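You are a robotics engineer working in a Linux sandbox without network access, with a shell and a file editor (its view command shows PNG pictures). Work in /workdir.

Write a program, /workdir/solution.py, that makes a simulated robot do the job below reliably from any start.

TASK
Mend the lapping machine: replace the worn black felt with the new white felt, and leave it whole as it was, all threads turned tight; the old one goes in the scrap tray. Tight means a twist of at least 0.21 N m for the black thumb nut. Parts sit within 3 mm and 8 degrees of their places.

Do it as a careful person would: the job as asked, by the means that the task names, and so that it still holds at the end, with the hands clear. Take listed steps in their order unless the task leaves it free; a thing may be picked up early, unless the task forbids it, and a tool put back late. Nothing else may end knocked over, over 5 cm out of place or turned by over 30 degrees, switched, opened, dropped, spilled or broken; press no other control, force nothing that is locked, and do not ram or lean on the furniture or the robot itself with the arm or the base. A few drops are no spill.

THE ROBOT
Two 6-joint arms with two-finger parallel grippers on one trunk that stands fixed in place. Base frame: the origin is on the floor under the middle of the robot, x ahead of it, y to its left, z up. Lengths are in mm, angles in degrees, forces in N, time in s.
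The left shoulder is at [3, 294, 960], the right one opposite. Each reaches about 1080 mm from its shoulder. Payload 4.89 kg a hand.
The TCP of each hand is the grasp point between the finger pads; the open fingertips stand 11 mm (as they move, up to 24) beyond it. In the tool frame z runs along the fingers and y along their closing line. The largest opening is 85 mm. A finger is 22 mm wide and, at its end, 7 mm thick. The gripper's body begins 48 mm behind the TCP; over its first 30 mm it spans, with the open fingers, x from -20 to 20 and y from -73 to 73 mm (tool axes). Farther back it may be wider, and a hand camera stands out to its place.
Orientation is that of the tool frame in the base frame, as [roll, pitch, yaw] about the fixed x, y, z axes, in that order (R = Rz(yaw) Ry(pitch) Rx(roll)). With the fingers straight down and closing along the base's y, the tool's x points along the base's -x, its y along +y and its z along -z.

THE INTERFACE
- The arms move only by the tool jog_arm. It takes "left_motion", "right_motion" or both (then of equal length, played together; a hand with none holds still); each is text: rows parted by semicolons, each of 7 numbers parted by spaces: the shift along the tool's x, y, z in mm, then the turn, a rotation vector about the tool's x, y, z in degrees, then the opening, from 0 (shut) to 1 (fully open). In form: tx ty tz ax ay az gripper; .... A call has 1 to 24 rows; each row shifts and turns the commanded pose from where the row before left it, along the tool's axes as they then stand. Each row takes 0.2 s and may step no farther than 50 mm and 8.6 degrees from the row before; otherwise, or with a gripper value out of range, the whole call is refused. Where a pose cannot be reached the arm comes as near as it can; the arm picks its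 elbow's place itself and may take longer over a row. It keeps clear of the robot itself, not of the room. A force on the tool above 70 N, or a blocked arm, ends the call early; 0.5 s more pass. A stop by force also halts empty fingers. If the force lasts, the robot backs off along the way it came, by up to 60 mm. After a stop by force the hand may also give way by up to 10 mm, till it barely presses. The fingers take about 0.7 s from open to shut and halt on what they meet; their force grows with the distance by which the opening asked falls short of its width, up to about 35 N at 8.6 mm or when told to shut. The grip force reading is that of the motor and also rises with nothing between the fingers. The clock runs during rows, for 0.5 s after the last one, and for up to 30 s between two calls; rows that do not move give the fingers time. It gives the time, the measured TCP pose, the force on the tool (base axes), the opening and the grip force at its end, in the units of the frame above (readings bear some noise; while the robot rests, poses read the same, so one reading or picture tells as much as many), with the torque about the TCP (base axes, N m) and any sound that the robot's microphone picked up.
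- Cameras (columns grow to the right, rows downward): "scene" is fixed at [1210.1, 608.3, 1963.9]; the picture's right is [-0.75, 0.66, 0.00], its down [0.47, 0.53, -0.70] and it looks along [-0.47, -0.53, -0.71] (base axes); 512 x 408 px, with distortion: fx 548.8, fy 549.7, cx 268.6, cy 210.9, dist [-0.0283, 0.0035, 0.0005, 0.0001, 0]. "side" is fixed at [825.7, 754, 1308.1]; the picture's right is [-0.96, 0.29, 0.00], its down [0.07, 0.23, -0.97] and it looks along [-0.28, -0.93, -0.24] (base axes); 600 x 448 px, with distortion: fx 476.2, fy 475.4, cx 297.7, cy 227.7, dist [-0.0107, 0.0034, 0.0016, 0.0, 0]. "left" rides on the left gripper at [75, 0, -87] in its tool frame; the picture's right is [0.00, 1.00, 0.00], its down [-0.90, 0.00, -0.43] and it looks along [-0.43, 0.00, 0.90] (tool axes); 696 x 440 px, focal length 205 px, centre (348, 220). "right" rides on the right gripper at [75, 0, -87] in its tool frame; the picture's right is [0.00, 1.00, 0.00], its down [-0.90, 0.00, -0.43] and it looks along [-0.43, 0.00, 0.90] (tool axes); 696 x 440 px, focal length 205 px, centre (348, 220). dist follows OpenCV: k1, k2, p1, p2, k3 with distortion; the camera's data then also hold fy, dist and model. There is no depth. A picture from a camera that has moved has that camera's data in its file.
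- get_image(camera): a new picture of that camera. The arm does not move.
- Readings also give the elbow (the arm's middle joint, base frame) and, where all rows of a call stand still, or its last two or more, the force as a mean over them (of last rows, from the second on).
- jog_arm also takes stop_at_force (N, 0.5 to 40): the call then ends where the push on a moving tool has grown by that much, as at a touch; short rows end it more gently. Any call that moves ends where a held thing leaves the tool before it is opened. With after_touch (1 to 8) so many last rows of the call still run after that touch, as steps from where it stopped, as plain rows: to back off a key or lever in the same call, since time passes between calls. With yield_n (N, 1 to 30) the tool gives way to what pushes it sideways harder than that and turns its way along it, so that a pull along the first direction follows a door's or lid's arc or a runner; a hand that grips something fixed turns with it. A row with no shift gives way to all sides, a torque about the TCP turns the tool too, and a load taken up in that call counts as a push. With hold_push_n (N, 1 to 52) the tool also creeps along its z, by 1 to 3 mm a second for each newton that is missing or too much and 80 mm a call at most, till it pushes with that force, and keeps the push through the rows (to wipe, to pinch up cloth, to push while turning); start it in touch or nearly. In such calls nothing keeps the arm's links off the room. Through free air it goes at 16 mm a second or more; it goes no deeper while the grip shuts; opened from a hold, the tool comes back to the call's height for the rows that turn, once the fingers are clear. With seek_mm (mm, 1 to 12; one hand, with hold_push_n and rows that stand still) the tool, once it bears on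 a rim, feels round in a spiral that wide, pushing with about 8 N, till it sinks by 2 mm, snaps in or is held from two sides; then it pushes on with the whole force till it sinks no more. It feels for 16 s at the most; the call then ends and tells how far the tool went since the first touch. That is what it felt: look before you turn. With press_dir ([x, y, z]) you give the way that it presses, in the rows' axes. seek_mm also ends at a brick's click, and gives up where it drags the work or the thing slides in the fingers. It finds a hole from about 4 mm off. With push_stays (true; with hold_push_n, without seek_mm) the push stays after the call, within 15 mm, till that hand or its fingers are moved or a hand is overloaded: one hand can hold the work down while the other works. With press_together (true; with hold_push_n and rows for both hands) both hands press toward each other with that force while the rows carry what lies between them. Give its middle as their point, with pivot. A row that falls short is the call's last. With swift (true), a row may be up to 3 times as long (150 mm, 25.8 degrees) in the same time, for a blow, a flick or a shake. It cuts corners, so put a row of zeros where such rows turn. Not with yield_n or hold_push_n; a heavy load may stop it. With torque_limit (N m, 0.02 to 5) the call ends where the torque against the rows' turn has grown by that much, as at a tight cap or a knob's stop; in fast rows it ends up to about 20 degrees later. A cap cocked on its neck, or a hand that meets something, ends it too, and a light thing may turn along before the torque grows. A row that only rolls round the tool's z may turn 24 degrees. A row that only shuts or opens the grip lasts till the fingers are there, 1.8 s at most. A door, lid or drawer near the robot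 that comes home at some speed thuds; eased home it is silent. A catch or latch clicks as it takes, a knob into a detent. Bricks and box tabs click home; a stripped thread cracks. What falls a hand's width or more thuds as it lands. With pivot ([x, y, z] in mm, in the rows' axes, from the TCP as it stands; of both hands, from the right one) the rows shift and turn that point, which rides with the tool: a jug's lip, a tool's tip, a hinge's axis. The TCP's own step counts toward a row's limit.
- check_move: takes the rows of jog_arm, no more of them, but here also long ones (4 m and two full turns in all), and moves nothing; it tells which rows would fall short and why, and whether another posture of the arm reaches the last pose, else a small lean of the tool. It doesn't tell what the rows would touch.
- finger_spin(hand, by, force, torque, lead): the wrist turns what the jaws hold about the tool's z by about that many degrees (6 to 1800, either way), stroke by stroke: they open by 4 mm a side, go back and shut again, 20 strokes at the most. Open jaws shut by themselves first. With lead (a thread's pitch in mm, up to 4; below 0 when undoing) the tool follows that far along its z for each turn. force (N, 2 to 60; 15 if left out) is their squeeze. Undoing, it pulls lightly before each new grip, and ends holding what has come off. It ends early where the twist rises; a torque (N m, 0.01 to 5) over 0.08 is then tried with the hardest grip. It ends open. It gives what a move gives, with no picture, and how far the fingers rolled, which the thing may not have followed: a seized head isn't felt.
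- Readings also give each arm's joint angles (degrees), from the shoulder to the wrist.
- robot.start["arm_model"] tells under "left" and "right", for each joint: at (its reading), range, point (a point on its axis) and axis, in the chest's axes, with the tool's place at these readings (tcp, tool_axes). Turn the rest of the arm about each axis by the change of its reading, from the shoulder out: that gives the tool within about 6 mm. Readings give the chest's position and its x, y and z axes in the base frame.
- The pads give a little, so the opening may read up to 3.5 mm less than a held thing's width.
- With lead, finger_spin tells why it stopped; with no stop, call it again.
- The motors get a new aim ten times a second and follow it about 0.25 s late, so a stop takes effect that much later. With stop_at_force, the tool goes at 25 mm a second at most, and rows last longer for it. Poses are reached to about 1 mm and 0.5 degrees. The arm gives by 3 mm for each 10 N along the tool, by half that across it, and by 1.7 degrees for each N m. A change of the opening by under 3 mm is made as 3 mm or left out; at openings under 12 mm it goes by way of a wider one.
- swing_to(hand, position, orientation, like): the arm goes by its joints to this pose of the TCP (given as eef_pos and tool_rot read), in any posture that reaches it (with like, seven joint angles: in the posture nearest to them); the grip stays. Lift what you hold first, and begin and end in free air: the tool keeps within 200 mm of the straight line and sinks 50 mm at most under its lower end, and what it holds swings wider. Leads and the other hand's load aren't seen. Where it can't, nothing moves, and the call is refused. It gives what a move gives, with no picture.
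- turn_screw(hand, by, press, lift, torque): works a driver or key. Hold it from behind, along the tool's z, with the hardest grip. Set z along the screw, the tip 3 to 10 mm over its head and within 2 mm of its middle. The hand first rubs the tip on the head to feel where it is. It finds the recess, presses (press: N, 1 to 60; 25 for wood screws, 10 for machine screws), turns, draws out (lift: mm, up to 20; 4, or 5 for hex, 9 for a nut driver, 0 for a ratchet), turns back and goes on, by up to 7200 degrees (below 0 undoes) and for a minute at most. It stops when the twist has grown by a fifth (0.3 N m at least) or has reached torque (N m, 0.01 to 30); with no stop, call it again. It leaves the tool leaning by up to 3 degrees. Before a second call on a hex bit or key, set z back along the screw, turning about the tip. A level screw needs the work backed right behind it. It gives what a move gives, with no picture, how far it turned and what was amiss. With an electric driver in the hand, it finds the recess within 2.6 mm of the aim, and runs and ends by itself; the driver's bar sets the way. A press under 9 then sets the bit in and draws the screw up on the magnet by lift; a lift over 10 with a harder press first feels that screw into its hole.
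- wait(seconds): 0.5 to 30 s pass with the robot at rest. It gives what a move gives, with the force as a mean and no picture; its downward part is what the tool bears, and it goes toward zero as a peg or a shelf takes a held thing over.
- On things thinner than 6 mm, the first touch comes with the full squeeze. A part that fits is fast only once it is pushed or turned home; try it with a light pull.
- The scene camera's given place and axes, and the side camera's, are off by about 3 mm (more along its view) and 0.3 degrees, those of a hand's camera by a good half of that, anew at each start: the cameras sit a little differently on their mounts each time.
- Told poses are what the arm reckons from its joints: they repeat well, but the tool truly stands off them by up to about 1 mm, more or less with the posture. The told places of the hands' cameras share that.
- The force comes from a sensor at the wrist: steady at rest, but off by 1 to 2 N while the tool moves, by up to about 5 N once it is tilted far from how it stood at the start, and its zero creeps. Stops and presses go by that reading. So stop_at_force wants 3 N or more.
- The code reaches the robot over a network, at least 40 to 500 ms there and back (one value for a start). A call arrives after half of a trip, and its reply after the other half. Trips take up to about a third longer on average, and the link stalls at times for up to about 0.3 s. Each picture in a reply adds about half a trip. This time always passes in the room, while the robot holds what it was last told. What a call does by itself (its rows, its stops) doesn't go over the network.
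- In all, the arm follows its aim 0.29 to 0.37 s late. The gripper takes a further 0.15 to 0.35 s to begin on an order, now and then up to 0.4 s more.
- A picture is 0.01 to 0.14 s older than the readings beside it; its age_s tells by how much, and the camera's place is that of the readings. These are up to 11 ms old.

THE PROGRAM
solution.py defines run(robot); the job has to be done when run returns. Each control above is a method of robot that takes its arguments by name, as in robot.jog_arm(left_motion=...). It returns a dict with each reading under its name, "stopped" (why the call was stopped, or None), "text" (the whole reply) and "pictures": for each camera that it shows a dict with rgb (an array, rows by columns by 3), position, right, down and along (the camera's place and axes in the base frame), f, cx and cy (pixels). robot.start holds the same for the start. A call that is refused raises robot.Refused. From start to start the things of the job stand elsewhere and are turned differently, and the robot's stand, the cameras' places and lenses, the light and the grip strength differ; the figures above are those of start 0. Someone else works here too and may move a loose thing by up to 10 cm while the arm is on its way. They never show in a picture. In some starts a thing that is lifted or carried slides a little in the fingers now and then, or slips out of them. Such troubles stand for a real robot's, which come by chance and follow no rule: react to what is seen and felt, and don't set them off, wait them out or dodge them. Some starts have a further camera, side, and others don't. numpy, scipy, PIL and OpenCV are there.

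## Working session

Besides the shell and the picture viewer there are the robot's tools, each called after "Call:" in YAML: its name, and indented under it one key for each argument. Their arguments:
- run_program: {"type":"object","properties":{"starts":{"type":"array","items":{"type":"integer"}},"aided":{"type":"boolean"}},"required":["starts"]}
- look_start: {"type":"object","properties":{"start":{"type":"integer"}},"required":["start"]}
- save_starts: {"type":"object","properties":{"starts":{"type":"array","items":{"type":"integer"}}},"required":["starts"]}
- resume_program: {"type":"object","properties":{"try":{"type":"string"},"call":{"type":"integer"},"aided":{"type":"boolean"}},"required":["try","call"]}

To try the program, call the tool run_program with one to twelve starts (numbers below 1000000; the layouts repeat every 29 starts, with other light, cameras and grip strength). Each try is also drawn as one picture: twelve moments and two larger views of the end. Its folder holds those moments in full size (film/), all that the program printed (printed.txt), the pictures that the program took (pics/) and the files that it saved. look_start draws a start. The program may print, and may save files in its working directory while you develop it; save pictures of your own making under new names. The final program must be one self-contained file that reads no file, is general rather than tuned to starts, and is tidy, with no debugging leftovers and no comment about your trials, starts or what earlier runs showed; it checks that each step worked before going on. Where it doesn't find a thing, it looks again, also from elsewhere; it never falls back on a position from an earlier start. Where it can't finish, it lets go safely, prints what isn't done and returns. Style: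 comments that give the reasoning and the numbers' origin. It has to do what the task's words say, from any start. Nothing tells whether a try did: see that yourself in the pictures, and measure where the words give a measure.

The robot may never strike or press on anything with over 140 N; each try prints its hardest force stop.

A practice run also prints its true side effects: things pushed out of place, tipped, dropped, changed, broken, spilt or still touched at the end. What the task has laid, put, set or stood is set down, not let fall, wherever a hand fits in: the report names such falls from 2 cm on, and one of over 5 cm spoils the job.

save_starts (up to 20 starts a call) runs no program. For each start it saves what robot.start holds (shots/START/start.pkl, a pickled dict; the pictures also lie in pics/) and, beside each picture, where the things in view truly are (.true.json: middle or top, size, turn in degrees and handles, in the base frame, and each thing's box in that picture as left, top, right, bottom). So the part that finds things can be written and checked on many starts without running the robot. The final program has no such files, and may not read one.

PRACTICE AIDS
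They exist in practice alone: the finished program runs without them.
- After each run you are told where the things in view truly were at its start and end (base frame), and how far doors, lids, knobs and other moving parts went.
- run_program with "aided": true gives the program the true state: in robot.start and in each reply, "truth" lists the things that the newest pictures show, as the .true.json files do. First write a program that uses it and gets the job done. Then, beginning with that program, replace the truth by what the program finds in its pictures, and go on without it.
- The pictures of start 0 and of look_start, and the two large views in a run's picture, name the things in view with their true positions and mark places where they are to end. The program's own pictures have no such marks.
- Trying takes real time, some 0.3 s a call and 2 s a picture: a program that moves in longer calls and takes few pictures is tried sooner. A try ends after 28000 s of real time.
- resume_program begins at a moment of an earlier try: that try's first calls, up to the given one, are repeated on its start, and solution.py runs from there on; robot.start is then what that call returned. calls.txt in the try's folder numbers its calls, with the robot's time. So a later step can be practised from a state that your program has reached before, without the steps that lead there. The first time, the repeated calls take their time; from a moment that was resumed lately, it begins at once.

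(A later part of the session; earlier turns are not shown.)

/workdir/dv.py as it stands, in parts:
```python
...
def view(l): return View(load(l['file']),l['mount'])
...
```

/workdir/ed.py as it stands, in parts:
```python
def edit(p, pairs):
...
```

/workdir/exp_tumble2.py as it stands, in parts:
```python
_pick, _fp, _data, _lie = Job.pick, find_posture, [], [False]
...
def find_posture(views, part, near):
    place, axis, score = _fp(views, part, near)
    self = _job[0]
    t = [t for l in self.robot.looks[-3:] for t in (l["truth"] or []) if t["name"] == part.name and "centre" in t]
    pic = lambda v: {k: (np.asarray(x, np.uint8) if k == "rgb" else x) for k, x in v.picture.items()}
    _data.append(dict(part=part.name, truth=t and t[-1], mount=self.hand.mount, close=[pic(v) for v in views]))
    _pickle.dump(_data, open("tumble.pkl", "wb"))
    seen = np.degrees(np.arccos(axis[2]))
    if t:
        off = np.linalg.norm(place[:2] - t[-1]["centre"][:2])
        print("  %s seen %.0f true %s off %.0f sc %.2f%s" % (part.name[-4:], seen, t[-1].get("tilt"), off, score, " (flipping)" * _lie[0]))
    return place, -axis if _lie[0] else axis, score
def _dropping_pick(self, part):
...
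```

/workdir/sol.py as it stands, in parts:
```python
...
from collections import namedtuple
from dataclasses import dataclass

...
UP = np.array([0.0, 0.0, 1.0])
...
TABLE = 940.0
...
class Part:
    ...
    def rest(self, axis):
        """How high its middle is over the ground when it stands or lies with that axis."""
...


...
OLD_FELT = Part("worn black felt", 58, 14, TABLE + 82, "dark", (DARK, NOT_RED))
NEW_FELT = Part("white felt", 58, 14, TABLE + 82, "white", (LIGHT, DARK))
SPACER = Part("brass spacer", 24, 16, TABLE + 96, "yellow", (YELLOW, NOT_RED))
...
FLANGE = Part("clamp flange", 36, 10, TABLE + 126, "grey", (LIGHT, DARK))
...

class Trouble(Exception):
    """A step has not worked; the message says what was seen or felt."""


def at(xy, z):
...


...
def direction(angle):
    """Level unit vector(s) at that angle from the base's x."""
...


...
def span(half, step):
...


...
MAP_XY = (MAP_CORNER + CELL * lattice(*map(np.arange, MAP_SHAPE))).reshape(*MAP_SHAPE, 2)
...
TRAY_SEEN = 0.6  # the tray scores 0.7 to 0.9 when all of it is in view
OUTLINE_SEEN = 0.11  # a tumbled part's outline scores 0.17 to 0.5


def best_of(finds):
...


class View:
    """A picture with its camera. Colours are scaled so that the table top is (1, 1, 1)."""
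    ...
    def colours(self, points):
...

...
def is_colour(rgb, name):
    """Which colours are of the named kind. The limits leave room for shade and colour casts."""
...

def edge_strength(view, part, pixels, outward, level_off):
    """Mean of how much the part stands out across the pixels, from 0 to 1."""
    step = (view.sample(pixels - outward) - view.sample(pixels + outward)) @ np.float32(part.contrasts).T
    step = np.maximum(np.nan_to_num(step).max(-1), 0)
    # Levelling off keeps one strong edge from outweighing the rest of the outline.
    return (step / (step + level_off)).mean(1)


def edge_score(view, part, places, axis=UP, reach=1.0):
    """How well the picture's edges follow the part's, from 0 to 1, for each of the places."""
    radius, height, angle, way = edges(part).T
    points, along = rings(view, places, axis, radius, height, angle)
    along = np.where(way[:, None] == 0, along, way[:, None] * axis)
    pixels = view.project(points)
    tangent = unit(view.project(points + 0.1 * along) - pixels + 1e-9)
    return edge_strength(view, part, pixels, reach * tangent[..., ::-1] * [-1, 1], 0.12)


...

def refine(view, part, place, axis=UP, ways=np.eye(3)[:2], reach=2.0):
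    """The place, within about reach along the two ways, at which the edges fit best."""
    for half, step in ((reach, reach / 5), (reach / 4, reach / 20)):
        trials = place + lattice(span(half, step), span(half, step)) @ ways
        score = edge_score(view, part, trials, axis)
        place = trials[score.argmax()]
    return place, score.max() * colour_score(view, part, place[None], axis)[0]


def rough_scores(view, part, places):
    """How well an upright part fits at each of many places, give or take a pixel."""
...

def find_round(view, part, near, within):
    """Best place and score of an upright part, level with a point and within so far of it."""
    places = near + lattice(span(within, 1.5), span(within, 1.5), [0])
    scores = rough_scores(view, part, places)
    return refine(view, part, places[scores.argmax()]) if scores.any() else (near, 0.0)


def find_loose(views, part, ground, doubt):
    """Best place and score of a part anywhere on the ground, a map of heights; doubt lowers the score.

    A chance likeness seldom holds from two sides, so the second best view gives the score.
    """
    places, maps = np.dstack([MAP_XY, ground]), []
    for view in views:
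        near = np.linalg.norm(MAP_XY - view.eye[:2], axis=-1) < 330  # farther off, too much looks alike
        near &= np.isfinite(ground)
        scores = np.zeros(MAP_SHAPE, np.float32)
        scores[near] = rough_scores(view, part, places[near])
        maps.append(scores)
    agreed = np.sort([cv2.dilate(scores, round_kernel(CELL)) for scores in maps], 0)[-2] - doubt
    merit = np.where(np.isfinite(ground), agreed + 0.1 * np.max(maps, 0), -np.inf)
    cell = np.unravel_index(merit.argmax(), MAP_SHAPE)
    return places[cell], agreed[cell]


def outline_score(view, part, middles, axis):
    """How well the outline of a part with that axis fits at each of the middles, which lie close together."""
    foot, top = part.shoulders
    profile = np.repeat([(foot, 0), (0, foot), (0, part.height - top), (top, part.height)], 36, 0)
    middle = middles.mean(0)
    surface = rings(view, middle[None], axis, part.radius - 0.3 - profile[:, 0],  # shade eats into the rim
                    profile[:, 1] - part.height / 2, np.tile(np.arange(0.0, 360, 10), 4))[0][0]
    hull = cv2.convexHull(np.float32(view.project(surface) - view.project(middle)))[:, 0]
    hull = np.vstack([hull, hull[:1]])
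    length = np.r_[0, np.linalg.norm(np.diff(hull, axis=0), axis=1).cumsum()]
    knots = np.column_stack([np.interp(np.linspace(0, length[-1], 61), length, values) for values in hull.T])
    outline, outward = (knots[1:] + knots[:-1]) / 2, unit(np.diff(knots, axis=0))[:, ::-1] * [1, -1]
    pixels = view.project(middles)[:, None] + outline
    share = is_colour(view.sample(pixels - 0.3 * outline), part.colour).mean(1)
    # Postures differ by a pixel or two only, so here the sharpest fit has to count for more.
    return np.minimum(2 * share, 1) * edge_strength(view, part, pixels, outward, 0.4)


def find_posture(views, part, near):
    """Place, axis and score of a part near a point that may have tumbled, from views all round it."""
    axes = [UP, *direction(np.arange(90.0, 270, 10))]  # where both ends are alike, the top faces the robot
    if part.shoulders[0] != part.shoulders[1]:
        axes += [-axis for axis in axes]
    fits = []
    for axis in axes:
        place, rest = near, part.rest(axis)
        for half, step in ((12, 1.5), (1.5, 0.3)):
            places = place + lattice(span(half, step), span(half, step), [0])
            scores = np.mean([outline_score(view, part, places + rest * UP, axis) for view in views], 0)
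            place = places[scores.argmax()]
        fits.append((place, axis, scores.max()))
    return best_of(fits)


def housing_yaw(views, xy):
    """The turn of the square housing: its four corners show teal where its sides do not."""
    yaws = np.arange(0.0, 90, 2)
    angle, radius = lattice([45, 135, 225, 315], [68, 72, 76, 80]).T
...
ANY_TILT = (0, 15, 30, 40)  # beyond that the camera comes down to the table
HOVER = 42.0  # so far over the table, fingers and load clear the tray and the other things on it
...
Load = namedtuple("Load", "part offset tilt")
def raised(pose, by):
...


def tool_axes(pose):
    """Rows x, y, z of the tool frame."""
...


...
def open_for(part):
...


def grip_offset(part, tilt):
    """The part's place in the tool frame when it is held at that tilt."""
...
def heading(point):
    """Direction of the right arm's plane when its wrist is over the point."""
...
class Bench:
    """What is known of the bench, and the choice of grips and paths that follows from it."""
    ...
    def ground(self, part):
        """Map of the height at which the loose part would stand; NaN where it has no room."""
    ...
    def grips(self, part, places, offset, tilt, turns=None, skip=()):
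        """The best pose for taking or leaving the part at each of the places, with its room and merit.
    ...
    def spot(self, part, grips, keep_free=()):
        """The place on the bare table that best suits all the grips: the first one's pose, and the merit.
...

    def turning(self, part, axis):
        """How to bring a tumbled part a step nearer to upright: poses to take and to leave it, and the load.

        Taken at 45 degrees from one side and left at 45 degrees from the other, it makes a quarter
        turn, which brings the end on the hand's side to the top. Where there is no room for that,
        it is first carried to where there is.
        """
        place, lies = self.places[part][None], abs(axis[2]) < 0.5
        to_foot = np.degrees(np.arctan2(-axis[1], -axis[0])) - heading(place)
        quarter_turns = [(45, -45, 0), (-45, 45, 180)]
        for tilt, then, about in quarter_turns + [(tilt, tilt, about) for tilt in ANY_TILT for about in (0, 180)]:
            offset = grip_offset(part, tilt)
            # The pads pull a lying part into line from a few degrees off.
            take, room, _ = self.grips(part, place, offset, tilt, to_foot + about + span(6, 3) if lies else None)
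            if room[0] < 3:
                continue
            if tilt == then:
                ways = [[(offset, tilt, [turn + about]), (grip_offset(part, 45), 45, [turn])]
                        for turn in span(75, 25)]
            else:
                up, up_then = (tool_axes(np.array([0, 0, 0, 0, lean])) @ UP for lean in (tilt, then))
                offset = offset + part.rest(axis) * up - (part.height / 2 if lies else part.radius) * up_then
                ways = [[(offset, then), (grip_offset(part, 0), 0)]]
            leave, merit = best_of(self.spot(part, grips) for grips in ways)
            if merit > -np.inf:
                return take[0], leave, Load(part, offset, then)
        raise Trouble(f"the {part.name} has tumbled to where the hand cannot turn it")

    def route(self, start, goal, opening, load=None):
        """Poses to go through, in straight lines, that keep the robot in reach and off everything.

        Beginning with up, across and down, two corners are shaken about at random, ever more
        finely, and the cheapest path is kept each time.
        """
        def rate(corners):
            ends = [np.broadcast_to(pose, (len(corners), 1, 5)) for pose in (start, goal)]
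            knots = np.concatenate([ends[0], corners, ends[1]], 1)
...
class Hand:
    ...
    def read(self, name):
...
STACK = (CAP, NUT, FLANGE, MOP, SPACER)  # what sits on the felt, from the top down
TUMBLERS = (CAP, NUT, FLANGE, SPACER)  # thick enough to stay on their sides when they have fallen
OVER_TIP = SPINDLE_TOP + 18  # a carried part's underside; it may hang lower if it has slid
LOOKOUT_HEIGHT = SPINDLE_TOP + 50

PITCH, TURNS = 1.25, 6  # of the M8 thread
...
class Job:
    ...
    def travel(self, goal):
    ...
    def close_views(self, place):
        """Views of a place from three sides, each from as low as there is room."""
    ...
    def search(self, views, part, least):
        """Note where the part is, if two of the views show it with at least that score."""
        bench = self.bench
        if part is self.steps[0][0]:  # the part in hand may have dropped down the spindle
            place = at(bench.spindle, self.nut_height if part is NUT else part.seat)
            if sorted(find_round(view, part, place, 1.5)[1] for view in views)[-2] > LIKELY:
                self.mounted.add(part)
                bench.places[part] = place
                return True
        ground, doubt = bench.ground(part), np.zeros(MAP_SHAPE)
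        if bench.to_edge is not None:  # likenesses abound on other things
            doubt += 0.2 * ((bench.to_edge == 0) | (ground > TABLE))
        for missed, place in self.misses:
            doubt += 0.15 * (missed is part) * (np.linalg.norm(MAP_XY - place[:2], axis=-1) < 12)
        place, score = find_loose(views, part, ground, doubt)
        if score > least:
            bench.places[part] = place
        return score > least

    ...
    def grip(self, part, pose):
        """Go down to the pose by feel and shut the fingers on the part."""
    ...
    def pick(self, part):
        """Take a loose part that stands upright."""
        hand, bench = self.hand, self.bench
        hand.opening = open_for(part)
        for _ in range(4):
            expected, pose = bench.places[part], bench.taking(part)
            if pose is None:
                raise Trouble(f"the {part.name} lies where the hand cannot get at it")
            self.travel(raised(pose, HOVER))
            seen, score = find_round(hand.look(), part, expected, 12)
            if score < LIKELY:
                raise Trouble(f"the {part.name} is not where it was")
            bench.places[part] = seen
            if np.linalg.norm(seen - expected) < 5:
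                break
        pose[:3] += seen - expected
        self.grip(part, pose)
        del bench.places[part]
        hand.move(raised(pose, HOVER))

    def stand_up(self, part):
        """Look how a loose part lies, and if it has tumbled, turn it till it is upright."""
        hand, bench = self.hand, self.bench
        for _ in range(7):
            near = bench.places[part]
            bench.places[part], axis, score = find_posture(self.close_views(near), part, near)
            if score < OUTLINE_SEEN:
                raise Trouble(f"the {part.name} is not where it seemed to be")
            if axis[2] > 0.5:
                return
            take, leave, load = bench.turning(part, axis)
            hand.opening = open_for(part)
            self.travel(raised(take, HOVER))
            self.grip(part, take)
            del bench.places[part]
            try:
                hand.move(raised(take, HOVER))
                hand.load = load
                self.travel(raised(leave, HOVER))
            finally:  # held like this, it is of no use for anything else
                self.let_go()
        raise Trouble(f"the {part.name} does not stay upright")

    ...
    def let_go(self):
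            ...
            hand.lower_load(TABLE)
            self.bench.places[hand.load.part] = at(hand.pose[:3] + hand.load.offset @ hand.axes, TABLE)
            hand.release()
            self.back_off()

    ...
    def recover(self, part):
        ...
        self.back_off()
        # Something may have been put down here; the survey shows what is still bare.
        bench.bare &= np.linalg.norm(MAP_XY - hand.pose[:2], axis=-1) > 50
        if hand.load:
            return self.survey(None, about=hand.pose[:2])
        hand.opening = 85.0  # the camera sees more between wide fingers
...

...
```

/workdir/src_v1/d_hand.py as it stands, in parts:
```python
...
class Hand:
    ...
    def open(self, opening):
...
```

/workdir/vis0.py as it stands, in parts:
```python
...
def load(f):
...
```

View /workdir/v/m.png

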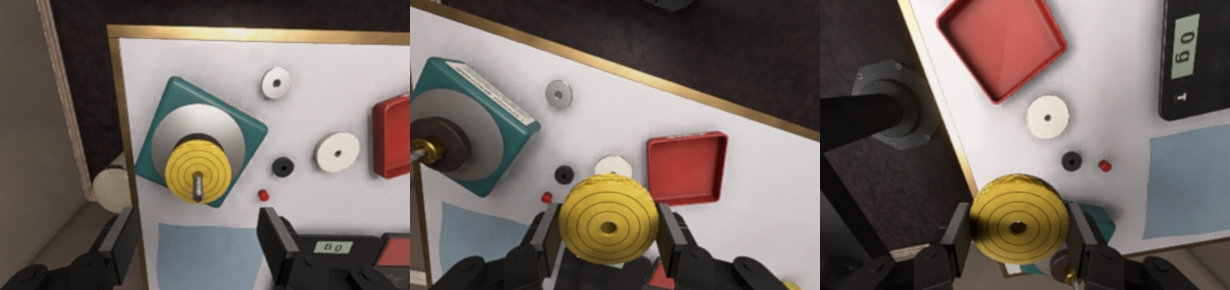

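```bash
cd /workdir && python3 - <<'EOF'
from ed import edit
edit('src/a_head.py',[('from dataclasses import dataclass','from dataclasses import dataclass, replace'),
('''

class Trouble''','''TUMBLERS = (CAP, NUT, FLANGE, SPACER)  # thick enough to stay on their sides when they have fallen


class Trouble''')])
s=open('src/b_vision.py').read()
a=s.index('def outline_score'); b=s.index('def find_posture')
blk=s[a:b]; s=s[:a]+s[b:]
a=s.index('def refine(')
s=s[:a]+blk+s[a:]
open('src/b_vision.py','w').write(s)
edit('src/b_vision.py',[
('''OUTLINE_SEEN = 0.11  # a tumbled part's outline scores 0.17 to 0.5
''',''),
('def outline_score(view, part, middles, axis):','def outline_score(view, part, middles, axis, level_off=0.12):'),
('''    # Postures differ by a pixel or two only, so here the sharpest fit has to count for more.
    return np.minimum(2 * share, 1) * edge_strength(view, part, pixels, outward, 0.4)
''','''    return np.minimum(2 * share, 1) * edge_strength(view, part, pixels, outward, level_off)
'''),
('def edge_strength(view, part, pixels, outward, level_off):','def edge_strength(view, part, pixels, outward, level_off=0.12):'),
('[-1, 1], 0.12)','[-1, 1])'),
('''def find_round(''','''def lying_scores(view, part, places):
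    """How well the part fits on its side, turned any way, at each of many places."""
    middles = places + part.radius * UP
    probes = middles[:, None] + 0.5 * part.radius * direction(np.array([0, 120, 240]))
    likely = is_colour(view.colours(probes), part.colour).any(1)
    tiles = (places[:, :2] // 30) @ [1, 1000]  # within 30 mm the outline hardly changes
    scores = np.zeros(len(places))
    for tile in np.unique(tiles[likely]):
        near = likely & (tiles == tile)
        scores[near] = np.max([outline_score(view, part, middles[near], axis)
                               for axis in direction(np.arange(0, 180, 22.5))], 0)
    return scores


def find_round('''),
('''        scores[near] = rough_scores(view, part, places[near])
''','''        scores[near] = rough_scores(view, part, places[near])
        if part in TUMBLERS:
            near &= doubt < 0.2
            scores[near] = np.maximum(scores[near], lying_scores(view, part, places[near]))
'''),
('''    """Place, axis and score of a part near a point that may have tumbled, from views all round it."""''',
 '''    """Place and axis of a part near a point that may have tumbled, from views all round it."""'''),
('((12, 1.5), (1.5, 0.3))','((18, 1.5), (1.5, 0.3))'),
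('''            scores = np.mean([outline_score(view, part, places + rest * UP, axis) for view in views], 0)
''','''            # Postures differ by a pixel or two only, so here the sharpest fit has to count for more.
            scores = np.mean([outline_score(view, part, places + rest * UP, axis, 0.4) for view in views], 0)
'''),
('''        fits.append((place, axis, scores.max()))
    return best_of(fits)
''','''        fits.append((place, axis, scores.max()))
    place, axis, score = best_of(fits)
    # True fits score from 0.17 for the flange to 0.5 for the nut, and dark corners up to 0.14 as a nut.
    if score < (0.2 if part is NUT else 0.11):
        raise Trouble(f"the {part.name} is not where it seemed to be")
    return place, axis
'''),
])
s=open('src/c_plan.py').read()
a=s.index('    def turning('); b=s.index('    def route(')
s=s[:a]+'''    def turning(self, part, axis):
        """How to bring a tumbled part a step nearer to upright: poses to take and to leave it, and the load.

        Taken at 45 degrees from one side and left at 45 degrees from the other, it makes a quarter
        turn, which brings the end on the hand's side to the top. Where there is no room for that,
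        it is first carried to where there is.
        """
        place, lies = self.places[part][None], abs(axis[2]) < 0.5
        to_foot = np.degrees(np.arctan2(-axis[1], -axis[0])) - heading(place)
        # What is held, the tilts for taking and for leaving it, and the hand's yaw from its foot.
        plans = [(part, 45, -45, 0), (part, -45, 45, 180)]
        plans += [(part, tilt, tilt, about) for tilt in ANY_TILT for about in (0, 180)]
        if lies:  # one that has rolled up against something can only be taken by its ends
            ends = replace(part, diameter=part.height, height=part.diameter)
            plans += [(ends, tilt, tilt, about) for tilt in ANY_TILT for about in (90, 270)]
        for held, tilt, then, about in plans:
            offset = grip_offset(held, tilt)
            turns = to_foot + about + span(6, 3) if lies else None  # the pads pull it into line
            take, room, _ = self.grips(held, place, offset, tilt, turns, skip=(part,))
            if room[0] < 3:
                continue
            if tilt == then:
                ways = [[(offset, tilt, [turn + about]), (grip_offset(part, 45), 45, [turn])]
                        for turn in span(75, 25)]
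            else:
                up, up_then = (tool_axes(np.array([0, 0, 0, 0, lean])) @ UP for lean in (tilt, then))
                offset = offset + part.rest(axis) * up - (part.height / 2 if lies else part.radius) * up_then
                ways = [[(offset, then), (grip_offset(part, 0), 0)]]
            leave, merit = best_of(self.spot(part, grips) for grips in ways)
            if merit > -np.inf:
                return take[0], leave, Load(held, offset, then)
        raise Trouble(f"the {part.name} has tumbled to where the hand cannot turn it")

'''+s[b:]
open('src/c_plan.py','w').write(s)
edit('src/e_job.py',[
('''TUMBLERS = (CAP, NUT, FLANGE, SPACER)  # thick enough to stay on their sides when they have fallen
''',''),
('''            bench.places[part], axis, score = find_posture(self.close_views(near), part, near)
            if score < OUTLINE_SEEN:
                raise Trouble(f"the {part.name} is not where it seemed to be")
''','''            bench.places[part], axis = find_posture(self.close_views(near), part, near)
'''),
('''            hand.opening = open_for(part)
            self.travel(raised(take, HOVER))
            self.grip(part, take)
            del bench.places[part]
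''','''            hand.opening = open_for(load.part)
            self.travel(raised(take, HOVER))
            self.grip(load.part, take)
            bench.places[part] = leave[:3] + load.offset @ tool_axes(leave)
'''),
('''            self.bench.places[hand.load.part] = at(hand.pose[:3] + hand.load.offset @ hand.axes, TABLE)
''',''),
('place[:2], axis=-1) < 12)','place[:2], axis=-1) < 25)'),
('''        # Something may have been put down here; the survey shows what is still bare.
        bench.bare &= np.linalg.norm(MAP_XY - hand.pose[:2], axis=-1) > 50
        if hand.load:
''','''        if hand.load:  # something may have been put in its way; the survey shows what is still bare
            bench.bare &= np.linalg.norm(MAP_XY - hand.pose[:2], axis=-1) > 50
'''),
])
edit('exp_tumble2.py',[('place, axis, score = _fp(views, part, near)','place, axis = _fp(views, part, near)'),(' sc %.2f%s"','%s"'),('off, score, ','off, '),(' else axis, score',' else axis')])
EOF
sh build.sh dev
cat > t24.py <<'EOF'
import pickle,sys,time
from sol import *
np.set_printoptions(precision=2,suppress=True)
P={p.name:p for p in STACK+(OLD_FELT,NEW_FELT)}
for run in sys.argv[1:]:
  for d in pickle.load(open(run+'/tumble.pkl','rb')):
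    if not d['truth']: continue
    part=P[d['part']]; t=d['truth']; far=[View(p,d['mount']) for p in d['far']]
    b=Bench(d['spindle']); b.housing_yaw=d['hyaw']; b.tray=d['tray']; b.tray_yaw=d['tray_yaw']; b.places={P[k]:v for k,v in d['places'].items()}
    g=b.ground(part); doubt=0.2*((d['to_edge']==0)|(g>TABLE)); t0=time.time()
    place,sc=find_loose(far,part,g,doubt); dt=time.time()-t0
    away=np.linalg.norm(MAP_XY-t['centre'][:2],axis=-1)<25
    g2=g.copy(); g2[away]=np.nan
    p2,s2=find_loose(far,part,g2,doubt)
    print(part.name[-6:],t['tilt'],'off %.0f sc %.2f | false %.2f at'%(np.linalg.norm(place[:2]-t['centre'][:2]),sc,s2),p2[:2],'%.1fs'%dt)
EOF
python3 t24.py runs/021_start52 runs/021_start53
```

```text
le cap 0 off 0 sc 0.73 | false 0.10 at [680. 176.] 1.1s
le cap 90 off 1 sc 0.75 | false 0.21 at [872. 226.] 0.6s
le cap 90 off 2 sc 0.75 | false 0.00 at [534.   4.] 0.2s
le cap 180 off 1 sc 0.67 | false 0.00 at [694. 166.] 0.4s
mb nut 0 off 1 sc 0.76 | false 0.22 at [824.  32.] 5.1s
mb nut 90 off 3 sc 0.63 | false 0.19 at [760. -18.] 3.8s
mb nut 90 off 1 sc 0.74 | false 0.26 at [810. 126.] 5.6s
mb nut 180 off 2 sc 0.78 | false 0.31 at [ 714. -134.] 2.9s
spacer 0 off 113 sc 0.23 | false 0.23 at [ 540. -106.] 0.9s
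spacer 90 off 1 sc 0.61 | false 0.20 at [540. -58.] 1.0s
spacer 90 off 1 sc 0.61 | false 0.18 at [534.  52.] 0.9s
spacer 180 off 1 sc 0.65 | false 0.15 at [536. 154.] 1.0s
flange 0 off 1 sc 0.60 | false 0.34 at [540.  54.] 10.2s
flange 90 off 3 sc 0.44 | false 0.36 at [538.   8.] 7.7s
flange 90 off 2 sc 0.50 | false 0.37 at [ 544. -202.] 6.9s
flange 180 off 1 sc 0.56 | false 0.36 at [622. -78.] 9.5s
le cap 0 off 1 sc 0.72 | false 0.23 at [612.  58.] 0.8s
le cap 90 off 2 sc 0.69 | false 0.15 at [642. -30.] 1.0s
le cap 90 off 1 sc 0.63 | false 0.15 at [640. -28.] 0.7s
le cap 90 off 1 sc 0.63 | false 0.14 at [638. -22.] 0.6s
le cap 90 off 0 sc 0.66 | false 0.05 at [738.  10.] 0.7s
mb nut 0 off 1 sc 0.77 | false 0.30 at [860. -44.] 5.2s
mb nut 90 off 1 sc 0.62 | false 0.34 at [864. -22.] 3.9s
spacer 0 off 0 sc 0.68 | false 0.27 at [ 578. -230.] 1.0s
spacer 90 off 2 sc 0.53 | false 0.24 at [ 578. -252.] 0.6s
spacer 90 off 1 sc 0.52 | false 0.23 at [ 580. -336.] 1.2s
spacer 90 off 1 sc 0.53 | false 0.24 at [ 592. -318.] 0.9s
spacer 90 off 2 sc 0.52 | false 0.26 at [ 578. -196.] 0.9s
flange 0 off 161 sc 0.38 | false 0.38 at [ 604. -338.] 7.5s
flange 90 off 51 sc 0.46 | false 0.46 at [ 584. -152.] 8.2s
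flange 90 off 5 sc 0.55 | false 0.34 at [ 608. -296.] 8.0s
```

```bash
cd /workdir && ls && wc -l src/*.py && cat build.sh && cat src/a_head.py
```

```text
build.sh
dump.py
dv.py
ed.py
exp_cap.py
exp_drop.py
exp_tumble.py
exp_tumble2.py
exp_views.py
lib0.py
mont.py
pics
runs
shots
sol.py
solution.py
src
src_v1
src_v2
start0
t1.py
t10.py
t11.py
t12.py
t13.py
t14.py
t15.py
t16.py
t17.py
t18.py
t2.py
t20.py
t21.py
t22.py
t23.py
t24.py
t3.py
t4.py
t5.py
t6.py
t7.py
t8.py
t9.py
v
vis0.py
  115 src/a_head.py
  340 src/b_vision.py
  323 src/c_plan.py
  132 src/d_hand.py
  507 src/e_job.py
   78 src/z_dev.py
 1495 total
cd /workdir; cat src/[a-y]_*.py > sol.py
if [ "$1" = dev ]; then cat sol.py src/z_dev.py > solution.py; fi
if [ "$1" = final ]; then cp sol.py solution.py; fi
python3 -c "import sol"
"""Change the felt of the lapping machine.

From the top down the spindle carries a snap-on cap, a thumb nut, a flange, a mop, a spacer and
the worn felt. The right hand takes them off one by one, parks them on the table, lays the worn
felt in the scrap tray and builds the stack up again on the new felt. The left hand only watches.

Lengths are in mm, angles in degrees, forces in N and torques in N m, all in the base frame
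unless said otherwise. The place of a round part is the middle of its underside.
"""
from collections import namedtuple
from dataclasses import dataclass, replace

import cv2
import numpy as np
from scipy.optimize import least_squares
from scipy.spatial.transform import Rotation

UP = np.array([0.0, 0.0, 1.0])

# Sizes of the bench and the machine, as measured with the hand camera and by touch.
TABLE = 940.0
HOUSING_SIDE, HOUSING_TOP = 125.0, TABLE + 62
SPINDLE_TOP = TABLE + 164
BORE = 10.0  # of all the loose discs; the spindle is 8 mm thick
TRAY_SIDE, TRAY_WALL, TRAY_FLOOR, TRAY_RIM = 110.0, 5.0, TABLE + 4, TABLE + 24

# Weights of red, green and blue by which a thing may stand out from what lies round it.
RED, YELLOW, NOT_TEAL = (1, -1, 0), (0.6, 0.4, -1), (1, -0.7, 0)
DARK, LIGHT, NOT_RED = (-0.33, -0.33, -0.33), (0.33, 0.33, 0.33), (-0.8, 0, 0)


@dataclass(frozen=True)
class Part:
    name: str
    diameter: float
    height: float
    seat: float  # height of the underside when the part is in its place on the machine
    colour: str
    contrasts: tuple
    shoulders: tuple = (0.5, 0.5)  # by so much the full diameter ends short of the underside and the top

    @property
    def radius(self):
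        return self.diameter / 2

    def rest(self, axis):
        """How high its middle is over the ground when it stands or lies with that axis."""
        return self.height / 2 if abs(axis[2]) > 0.5 else self.radius


PLATE = Part("steel plate", 108.6, 2, HOUSING_TOP, "bare", (NOT_TEAL,))
OLD_FELT = Part("worn black felt", 58, 14, TABLE + 82, "dark", (DARK, NOT_RED))
NEW_FELT = Part("white felt", 58, 14, TABLE + 82, "white", (LIGHT, DARK))
SPACER = Part("brass spacer", 24, 16, TABLE + 96, "yellow", (YELLOW, NOT_RED))
MOP = Part("yellow cotton mop", 58, 14, TABLE + 112, "yellow", (YELLOW,))
FLANGE = Part("clamp flange", 36, 10, TABLE + 126, "grey", (LIGHT, DARK))
NUT = Part("black thumb nut", 30, 15, TABLE + 136, "glossy black", (DARK, NOT_RED), (5, 0.5))
CAP = Part("red spindle cap", 16, 17, TABLE + 156, "red", (RED,), (0.5, 3.5))
TUMBLERS = (CAP, NUT, FLANGE, SPACER)  # thick enough to stay on their sides when they have fallen


class Trouble(Exception):
    """A step has not worked; the message says what was seen or felt."""


def at(xy, z):
    return np.array([xy[0], xy[1], z], float)


def unit(v):
    return v / np.linalg.norm(v, axis=-1, keepdims=True)


def direction(angle):
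    """Level unit vector(s) at that angle from the base's x."""
    a = np.radians(angle)
    return np.stack([np.cos(a), np.sin(a), np.zeros_like(a)], -1)


def lattice(*ranges):
    """All combinations of the given values, one to a row."""
    return np.stack(np.meshgrid(*ranges, indexing="ij"), -1).reshape(-1, len(ranges))


def span(half, step):
    n = int(round(half / step))
    return np.arange(-n, n + 1) * step


# The map of the bench: all that the right arm can reach, in cells of 2 mm.
CELL = 2.0
MAP_CORNER = np.array([300.0, -560.0])
MAP_SHAPE = (440, 540)
MAP_XY = (MAP_CORNER + CELL * lattice(*map(np.arange, MAP_SHAPE))).reshape(*MAP_SHAPE, 2)


def cells(points):
    """Index of the map cells under the points."""
    index = np.rint((np.asarray(points)[..., :2] - MAP_CORNER) / CELL).astype(int)
    return np.clip(index[..., 0], 0, MAP_SHAPE[0] - 1), np.clip(index[..., 1], 0, MAP_SHAPE[1] - 1)


def map_plane(z):
    return np.dstack([MAP_XY, np.full(MAP_SHAPE, z)])


def round_kernel(radius):
    size = 2 * int(round(radius / CELL)) + 1
    return cv2.getStructuringElement(cv2.MORPH_ELLIPSE, (size, size))


def square_distance(xy, centre, yaw):
    """Half the side of the square about that centre, turned by yaw, on which the points lie."""
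    offset = xy - centre
    return np.maximum(abs(offset @ direction(yaw)[:2]), abs(offset @ direction(yaw + 90)[:2]))
```

```bash
cd /workdir && cat src/b_vision.py
```

```text
# ---------------------------------------------------------------------------------- seeing

# True finds score 0.4 to 0.8. Near the expected place a chance likeness stays below LIKELY,
# and on the whole bare table below SURE.
LIKELY, SURE = 0.27, 0.42
TRAY_SEEN = 0.6  # the tray scores 0.7 to 0.9 when all of it is in view


def best_of(finds):
    return max(finds, key=lambda find: find[-1])


class View:
    """A picture with its camera. Colours are scaled so that the table top is (1, 1, 1)."""

    def __init__(self, picture, mount=np.zeros(6)):
        self.picture = picture
        self.remount(mount)
        rgb = cv2.GaussianBlur(np.asarray(picture["rgb"], np.float32), (0, 0), 0.7)
        # The table is the one large light thing in view, so the brightest quarter is mostly table.
        pixels = rgb[::3, ::3].reshape(-1, 3)
        level = pixels.sum(1)
        light = pixels[level >= 0.7 * np.percentile(level, 95)]
        unclipped = light[light.max(1) < 250]
        tint = np.median(unit(unclipped if len(unclipped) > 500 else light), 0)
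        white = tint * np.median(np.linalg.norm(light, axis=1))
        # Clipping all channels at the same level keeps glare from taking on a tint.
        self.image = np.minimum(rgb / white, 255 / white.max()).astype(np.float32)

    def remount(self, mount):
        """Correct the told place of the camera by a shift and a turn in its own axes."""
        told = np.array([self.picture[key] for key in ("right", "down", "along")], float)
        self.eye = np.asarray(self.picture["position"], float) + mount[:3] @ told
        self.axes = Rotation.from_rotvec(mount[3:], degrees=True).as_matrix() @ told

    def project(self, points):
        camera = self.picture
        local = (points - self.eye) @ self.axes.T
        depth = np.maximum(local[..., 2], 1e-3)
        x, y = np.clip(local[..., 0] / depth, -3, 3), np.clip(local[..., 1] / depth, -3, 3)
        if "dist" in camera:
            k1, k2, p1, p2, k3 = camera["dist"]
            rr = np.minimum(x * x + y * y, 1.0)
            gain = 1 + rr * (k1 + rr * (k2 + rr * k3))
            x, y = (x * gain + 2 * p1 * x * y + p2 * (rr + 2 * x * x),
                    y * gain + 2 * p2 * x * y + p1 * (rr + 2 * y * y))
        pixel = np.stack([camera["f"] * x + camera["cx"],
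                          camera.get("fy", camera["f"]) * y + camera["cy"]], -1)
        return np.where(local[..., 2:] > 1, pixel - 0.5, -100.0)  # cx and cy count from the pixels' edge

    def sample(self, pixels):
        """Colours at the pixels; NaN outside the picture."""
        flat = pixels.reshape(-1, 2).astype(np.float32)
        # cv2.remap wants a two-dimensional map with sides under 32767.
        grid = np.resize(flat, (len(flat) // 1024 + 1, 1024, 2))
        found = cv2.remap(self.image, grid, None, cv2.INTER_LINEAR, borderValue=(np.nan,) * 3)
        return found.reshape(-1, 3)[:len(flat)].reshape(*pixels.shape[:-1], 3)

    def colours(self, points):
        return self.sample(self.project(points))

    def pixel_size(self, point):
        return np.linalg.norm(point - self.eye, axis=-1) / self.picture["f"]


def is_colour(rgb, name):
    """Which colours are of the named kind. The limits leave room for shade and colour casts."""
    r, g, b = np.moveaxis(rgb, -1, 0)
    level = (r + g + b) / 3
    if name == "red":
        return (r > 1.55 * g) & (r > 1.55 * b) & (r > 0.2) & (g < 1.4 * b + 0.03)
    if name == "yellow":
        return (g > 1.35 * b) & (r > 0.95 * g) & (r > 0.15)
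    if name == "teal":
        return (g - r > 0.035 + 0.05 * level) & (abs(b - g) < 0.45 * (g - r) + 0.015)
    if name == "dark":
        return (level < 0.45) & (np.ptp(rgb, axis=-1) < 0.16)
    if name == "glossy black":  # it turns grey where it mirrors the lamp
        return (level < 0.75) & (np.ptp(rgb, axis=-1) < 0.09)
    if name == "bare":
        return (g - r < 0.03 + 0.05 * level) & (level > 0.12)
    tinted = np.maximum(abs(r - g), abs(b - g)) / (level + 0.05)
    if name == "grey":
        return (tinted < 0.22) & (level > 0.2)
    if name == "white":  # the hand's own shadow takes up to half the light
        return (tinted < 0.25) & (level > 0.36)
    if name == "table":
        return (tinted < 0.1) & (level > 0.55)
    raise ValueError(name)


def rings(view, places, axis, radius, height, angle):
    """Points round upright parts, and the way round at each; angle 0 faces the camera."""
    toward = view.eye - places
    toward = unit(toward - (toward @ axis)[:, None] * axis)[:, None]
    across = np.cross(axis, toward)
    cos, sin = np.cos(np.radians(angle))[:, None], np.sin(np.radians(angle))[:, None]
    outward = cos * toward + sin * across
    points = places[:, None] + np.reshape(radius, (-1, 1)) * outward + np.reshape(height, (-1, 1)) * axis
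    return points, cos * across - sin * toward


def edges(part):
    """A part's edges as rows of radius, height, angle, and the way that the edge runs.

    The way is 0 for an edge that runs round the part, and 1 or -1 for one that runs up or down.
    """
    def arc(radius, height, first, last, count):
        return [(radius, height, angle, 0) for angle in np.linspace(first, last, count)]

    if part is PLATE:  # the stack hides the far side
        return np.array(arc(part.radius, 0.5, -110, 110, 40))
    foot, top = part.shoulders[0], part.height - part.shoulders[1]
    if part in (NEW_FELT, FLANGE):  # their sides hardly differ from the table
        return np.array(arc(part.radius, top, 0, 352, 45) + arc(BORE / 2, top, 0, 340, 18))
    rows = arc(part.radius, top, 100, 260, 20) + arc(part.radius, foot, -70, 70, 18)
    if part.height > part.radius:
        rows += [(part.radius, height, 85 * way, way)
                 for height in np.linspace(foot + 2.5, top - 2.5, 5) for way in (1, -1)]
    return np.array(rows)


def edge_strength(view, part, pixels, outward, level_off=0.12):
    """Mean of how much the part stands out across the pixels, from 0 to 1."""
    step = (view.sample(pixels - outward) - view.sample(pixels + outward)) @ np.float32(part.contrasts).T
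    step = np.maximum(np.nan_to_num(step).max(-1), 0)
    # Levelling off keeps one strong edge from outweighing the rest of the outline.
    return (step / (step + level_off)).mean(1)


def edge_score(view, part, places, axis=UP, reach=1.0):
    """How well the picture's edges follow the part's, from 0 to 1, for each of the places."""
    radius, height, angle, way = edges(part).T
    points, along = rings(view, places, axis, radius, height, angle)
    along = np.where(way[:, None] == 0, along, way[:, None] * axis)
    pixels = view.project(points)
    tangent = unit(view.project(points + 0.1 * along) - pixels + 1e-9)
    return edge_strength(view, part, pixels, reach * tangent[..., ::-1] * [-1, 1])


def colour_score(view, part, places, axis=UP):
    """Share of the part's top that has its colour, for each of the places."""
    angle = np.linspace(-110, 110, 12) if part is PLATE else np.arange(0.0, 360, 30)
    radius = 0.5 * part.radius if part is CAP else max(0.75 * part.radius, BORE / 2 + 3.5)
    face = view.colours(rings(view, places, axis, radius, part.height, angle)[0])
    share = is_colour(face, part.colour).mean(1)
    if part is PLATE:
        housing = view.colours(rings(view, places, axis, part.radius + 3.5, 0, angle)[0])
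        share = share * is_colour(housing, "teal").mean(1)
    if part is SPACER:  # its polished top may glare white
        side = view.colours(rings(view, places, axis, part.radius, part.height / 2, np.linspace(-50, 50, 6))[0])
        share = np.maximum(share, is_colour(side, part.colour).mean(1))
    if part is NEW_FELT:  # only its dark bore tells it from the bare table
        bore = view.colours(places + part.height * axis).mean(-1)
        share = share * (bore < 0.88 * np.median(face.mean(-1), 1))
    return share


def outline_score(view, part, middles, axis, level_off=0.12):
    """How well the outline of a part with that axis fits at each of the middles, which lie close together."""
    foot, top = part.shoulders
    profile = np.repeat([(foot, 0), (0, foot), (0, part.height - top), (top, part.height)], 36, 0)
    middle = middles.mean(0)
    surface = rings(view, middle[None], axis, part.radius - 0.3 - profile[:, 0],  # shade eats into the rim
                    profile[:, 1] - part.height / 2, np.tile(np.arange(0.0, 360, 10), 4))[0][0]
    hull = cv2.convexHull(np.float32(view.project(surface) - view.project(middle)))[:, 0]
    hull = np.vstack([hull, hull[:1]])
    length = np.r_[0, np.linalg.norm(np.diff(hull, axis=0), axis=1).cumsum()]
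    knots = np.column_stack([np.interp(np.linspace(0, length[-1], 61), length, values) for values in hull.T])
    outline, outward = (knots[1:] + knots[:-1]) / 2, unit(np.diff(knots, axis=0))[:, ::-1] * [1, -1]
    pixels = view.project(middles)[:, None] + outline
    share = is_colour(view.sample(pixels - 0.3 * outline), part.colour).mean(1)
    return np.minimum(2 * share, 1) * edge_strength(view, part, pixels, outward, level_off)


def refine(view, part, place, axis=UP, ways=np.eye(3)[:2], reach=2.0):
    """The place, within about reach along the two ways, at which the edges fit best."""
    for half, step in ((reach, reach / 5), (reach / 4, reach / 20)):
        trials = place + lattice(span(half, step), span(half, step)) @ ways
        score = edge_score(view, part, trials, axis)
        place = trials[score.argmax()]
    return place, score.max() * colour_score(view, part, place[None], axis)[0]


def rough_scores(view, part, places):
    """How well an upright part fits at each of many places, give or take a pixel."""
    # Two points, on the top and on the near side, rule out most places cheaply.
    out, colour = (part.radius + 4, "teal") if part is PLATE else (0.7 * part.radius, part.colour)
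    probes = rings(view, places, UP, [out, part.radius], [part.height, part.height / 2], np.zeros(2))[0]
    likely = np.flatnonzero(is_colour(view.colours(probes), colour).any(1))
    scores = np.zeros(len(places))
    for first in range(0, len(likely), 4000):
        chunk = likely[first:first + 4000]
        share = colour_score(view, part, places[chunk])
        chunk, share = chunk[share > 0.45], share[share > 0.45]
        if len(chunk):
            scores[chunk] = share * edge_score(view, part, places[chunk], reach=1.5)
    return scores


def lying_scores(view, part, places):
    """How well the part fits on its side, turned any way, at each of many places."""
    middles = places + part.radius * UP
    probes = middles[:, None] + 0.5 * part.radius * direction(np.array([0, 120, 240]))
    likely = is_colour(view.colours(probes), part.colour).any(1)
    tiles = (places[:, :2] // 30) @ [1, 1000]  # within 30 mm the outline hardly changes
    scores = np.zeros(len(places))
    for tile in np.unique(tiles[likely]):
        near = likely & (tiles == tile)
        scores[near] = np.max([outline_score(view, part, middles[near], axis)
                               for axis in direction(np.arange(0, 180, 22.5))], 0)
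    return scores


def find_round(view, part, near, within):
    """Best place and score of an upright part, level with a point and within so far of it."""
    places = near + lattice(span(within, 1.5), span(within, 1.5), [0])
    scores = rough_scores(view, part, places)
    return refine(view, part, places[scores.argmax()]) if scores.any() else (near, 0.0)


def find_loose(views, part, ground, doubt):
    """Best place and score of a part anywhere on the ground, a map of heights; doubt lowers the score.

    A chance likeness seldom holds from two sides, so the second best view gives the score.
    """
    places, maps = np.dstack([MAP_XY, ground]), []
    for view in views:
        near = np.linalg.norm(MAP_XY - view.eye[:2], axis=-1) < 330  # farther off, too much looks alike
        near &= np.isfinite(ground)
        scores = np.zeros(MAP_SHAPE, np.float32)
        scores[near] = rough_scores(view, part, places[near])
        if part in TUMBLERS:
            near &= doubt < 0.2
            scores[near] = np.maximum(scores[near], lying_scores(view, part, places[near]))
        maps.append(scores)
    agreed = np.sort([cv2.dilate(scores, round_kernel(CELL)) for scores in maps], 0)[-2] - doubt
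    merit = np.where(np.isfinite(ground), agreed + 0.1 * np.max(maps, 0), -np.inf)
    cell = np.unravel_index(merit.argmax(), MAP_SHAPE)
    return places[cell], agreed[cell]


def find_posture(views, part, near):
    """Place and axis of a part near a point that may have tumbled, from views all round it."""
    axes = [UP, *direction(np.arange(90.0, 270, 10))]  # where both ends are alike, the top faces the robot
    if part.shoulders[0] != part.shoulders[1]:
        axes += [-axis for axis in axes]
    fits = []
    for axis in axes:
        place, rest = near, part.rest(axis)
        for half, step in ((18, 1.5), (1.5, 0.3)):
            places = place + lattice(span(half, step), span(half, step), [0])
            # Postures differ by a pixel or two only, so here the sharpest fit has to count for more.
            scores = np.mean([outline_score(view, part, places + rest * UP, axis, 0.4) for view in views], 0)
            place = places[scores.argmax()]
        fits.append((place, axis, scores.max()))
    place, axis, score = best_of(fits)
    # True fits score from 0.17 for the flange to 0.5 for the nut, and dark corners up to 0.14 as a nut.
    if score < (0.2 if part is NUT else 0.11):
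        raise Trouble(f"the {part.name} is not where it seemed to be")
    return place, axis


def housing_yaw(views, xy):
    """The turn of the square housing: its four corners show teal where its sides do not."""
    yaws = np.arange(0.0, 90, 2)
    angle, radius = lattice([45, 135, 225, 315], [68, 72, 76, 80]).T
    corners = at(xy, HOUSING_TOP - 2) + radius[:, None] * direction(yaws[:, None] + angle)
    votes = sum(is_colour(view.colours(corners), "teal").sum(1) for view in views)
    return np.degrees(np.angle(np.exp(4j * np.radians(yaws)) @ votes ** 2)) / 4


def find_tray(view):
    """Middle, turn and score of the red tray. Dark things such as the fingers count as unseen."""
    rim, foot = (view.colours(map_plane(z)) for z in (TRAY_RIM - 1, TABLE + 2))
    # Only within the tray's own square is it red both at the rim's height and at the table's.
    red = is_colour(rim, "red") & is_colour(foot, "red")
    other = (is_colour(rim, "white") | is_colour(foot, "white"))
    evidence = red.astype(np.float32) - other
    offsets = CELL * lattice(span(50, 1), span(50, 1)).reshape(101, 101, 2)
    best = (None, 0.0, 0.0)
    for yaw in np.arange(0.0, 90, 5):
        half = square_distance(offsets, 0, yaw)
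        inside = half < TRAY_SIDE / 2 - 2
        round_it = (half > TRAY_SIDE / 2) & (half < TRAY_SIDE / 2 + 14)
        pattern = inside / inside.sum() - 0.5 * round_it / round_it.sum()
        fit = cv2.filter2D(evidence, -1, pattern.astype(np.float32)) / 1.5
        index = np.unravel_index(fit.argmax(), fit.shape)
        if fit[index] > best[2]:
            best = (MAP_XY[index], yaw, float(fit[index]))
    return best


def bare_table(view):
    """Map of where this view shows bare table: the largest smooth patch of its colour."""
    plane = map_plane(TABLE)
    rgb = view.colours(plane)
    level = np.nan_to_num(rgb.mean(-1))
    smooth = cv2.morphologyEx(level, cv2.MORPH_GRADIENT, np.ones((3, 3), np.uint8)) < 0.12
    near = view.pixel_size(plane) < 2.5
    mask = (is_colour(rgb, "table") & smooth & near).astype(np.uint8)
    mask = cv2.morphologyEx(mask, cv2.MORPH_OPEN, round_kernel(6))
    count, labels, stats, _ = cv2.connectedComponentsWithStats(mask)
    if count < 2:
        return np.zeros(MAP_SHAPE, bool)
    return labels == 1 + stats[1:, cv2.CC_STAT_AREA].argmax()


def calibrate(views, guess):
    """The hand camera's true mount and the spindle's place, from views all round the spindle.

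    An error of the mount turns with the wrist while the machine stays, so the two part cleanly.
    The cap stands where held parts will be and the plate far below it: together they fix both
    the shift and the turn. Returns the mount, the place and the largest misfit in pixels.
    """
    marks = []
    for view in views:
        plate, score = find_round(view, PLATE, at(guess, PLATE.seat), 25)
        if score < LIKELY:
            continue
        for part in (PLATE, MOP, CAP):
            place, score = find_round(view, part, at(plate, part.seat), 6)
            if score > LIKELY:
                marks.append((view, part.seat + part.height / 2, view.project(place + part.height / 2 * UP)))
    if len(marks) < 6:
        return None, None, np.inf

    def misfit(q):
        rows = []
        for view, z, pixel in marks:
            view.remount(q[:6])
            rows.append(view.project(at(q[6:], z)) - pixel)
        # A fit is good to some 0.3 px; the mount is told to be within about 1.5 mm and 0.2 degrees.
        # These marks say little about a shift along the view, so that is held near zero.
        return np.concatenate([np.ravel(rows) / 0.3, q[:3] / [1.5, 1.5, 0.6], q[3:6] / 0.2])

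    fit = least_squares(misfit, np.r_[np.zeros(6), guess[:2]], loss="soft_l1", x_scale=1.0)
    return fit.x[:6], fit.x[6:], 0.3 * abs(misfit(fit.x)[:-6]).max()
```

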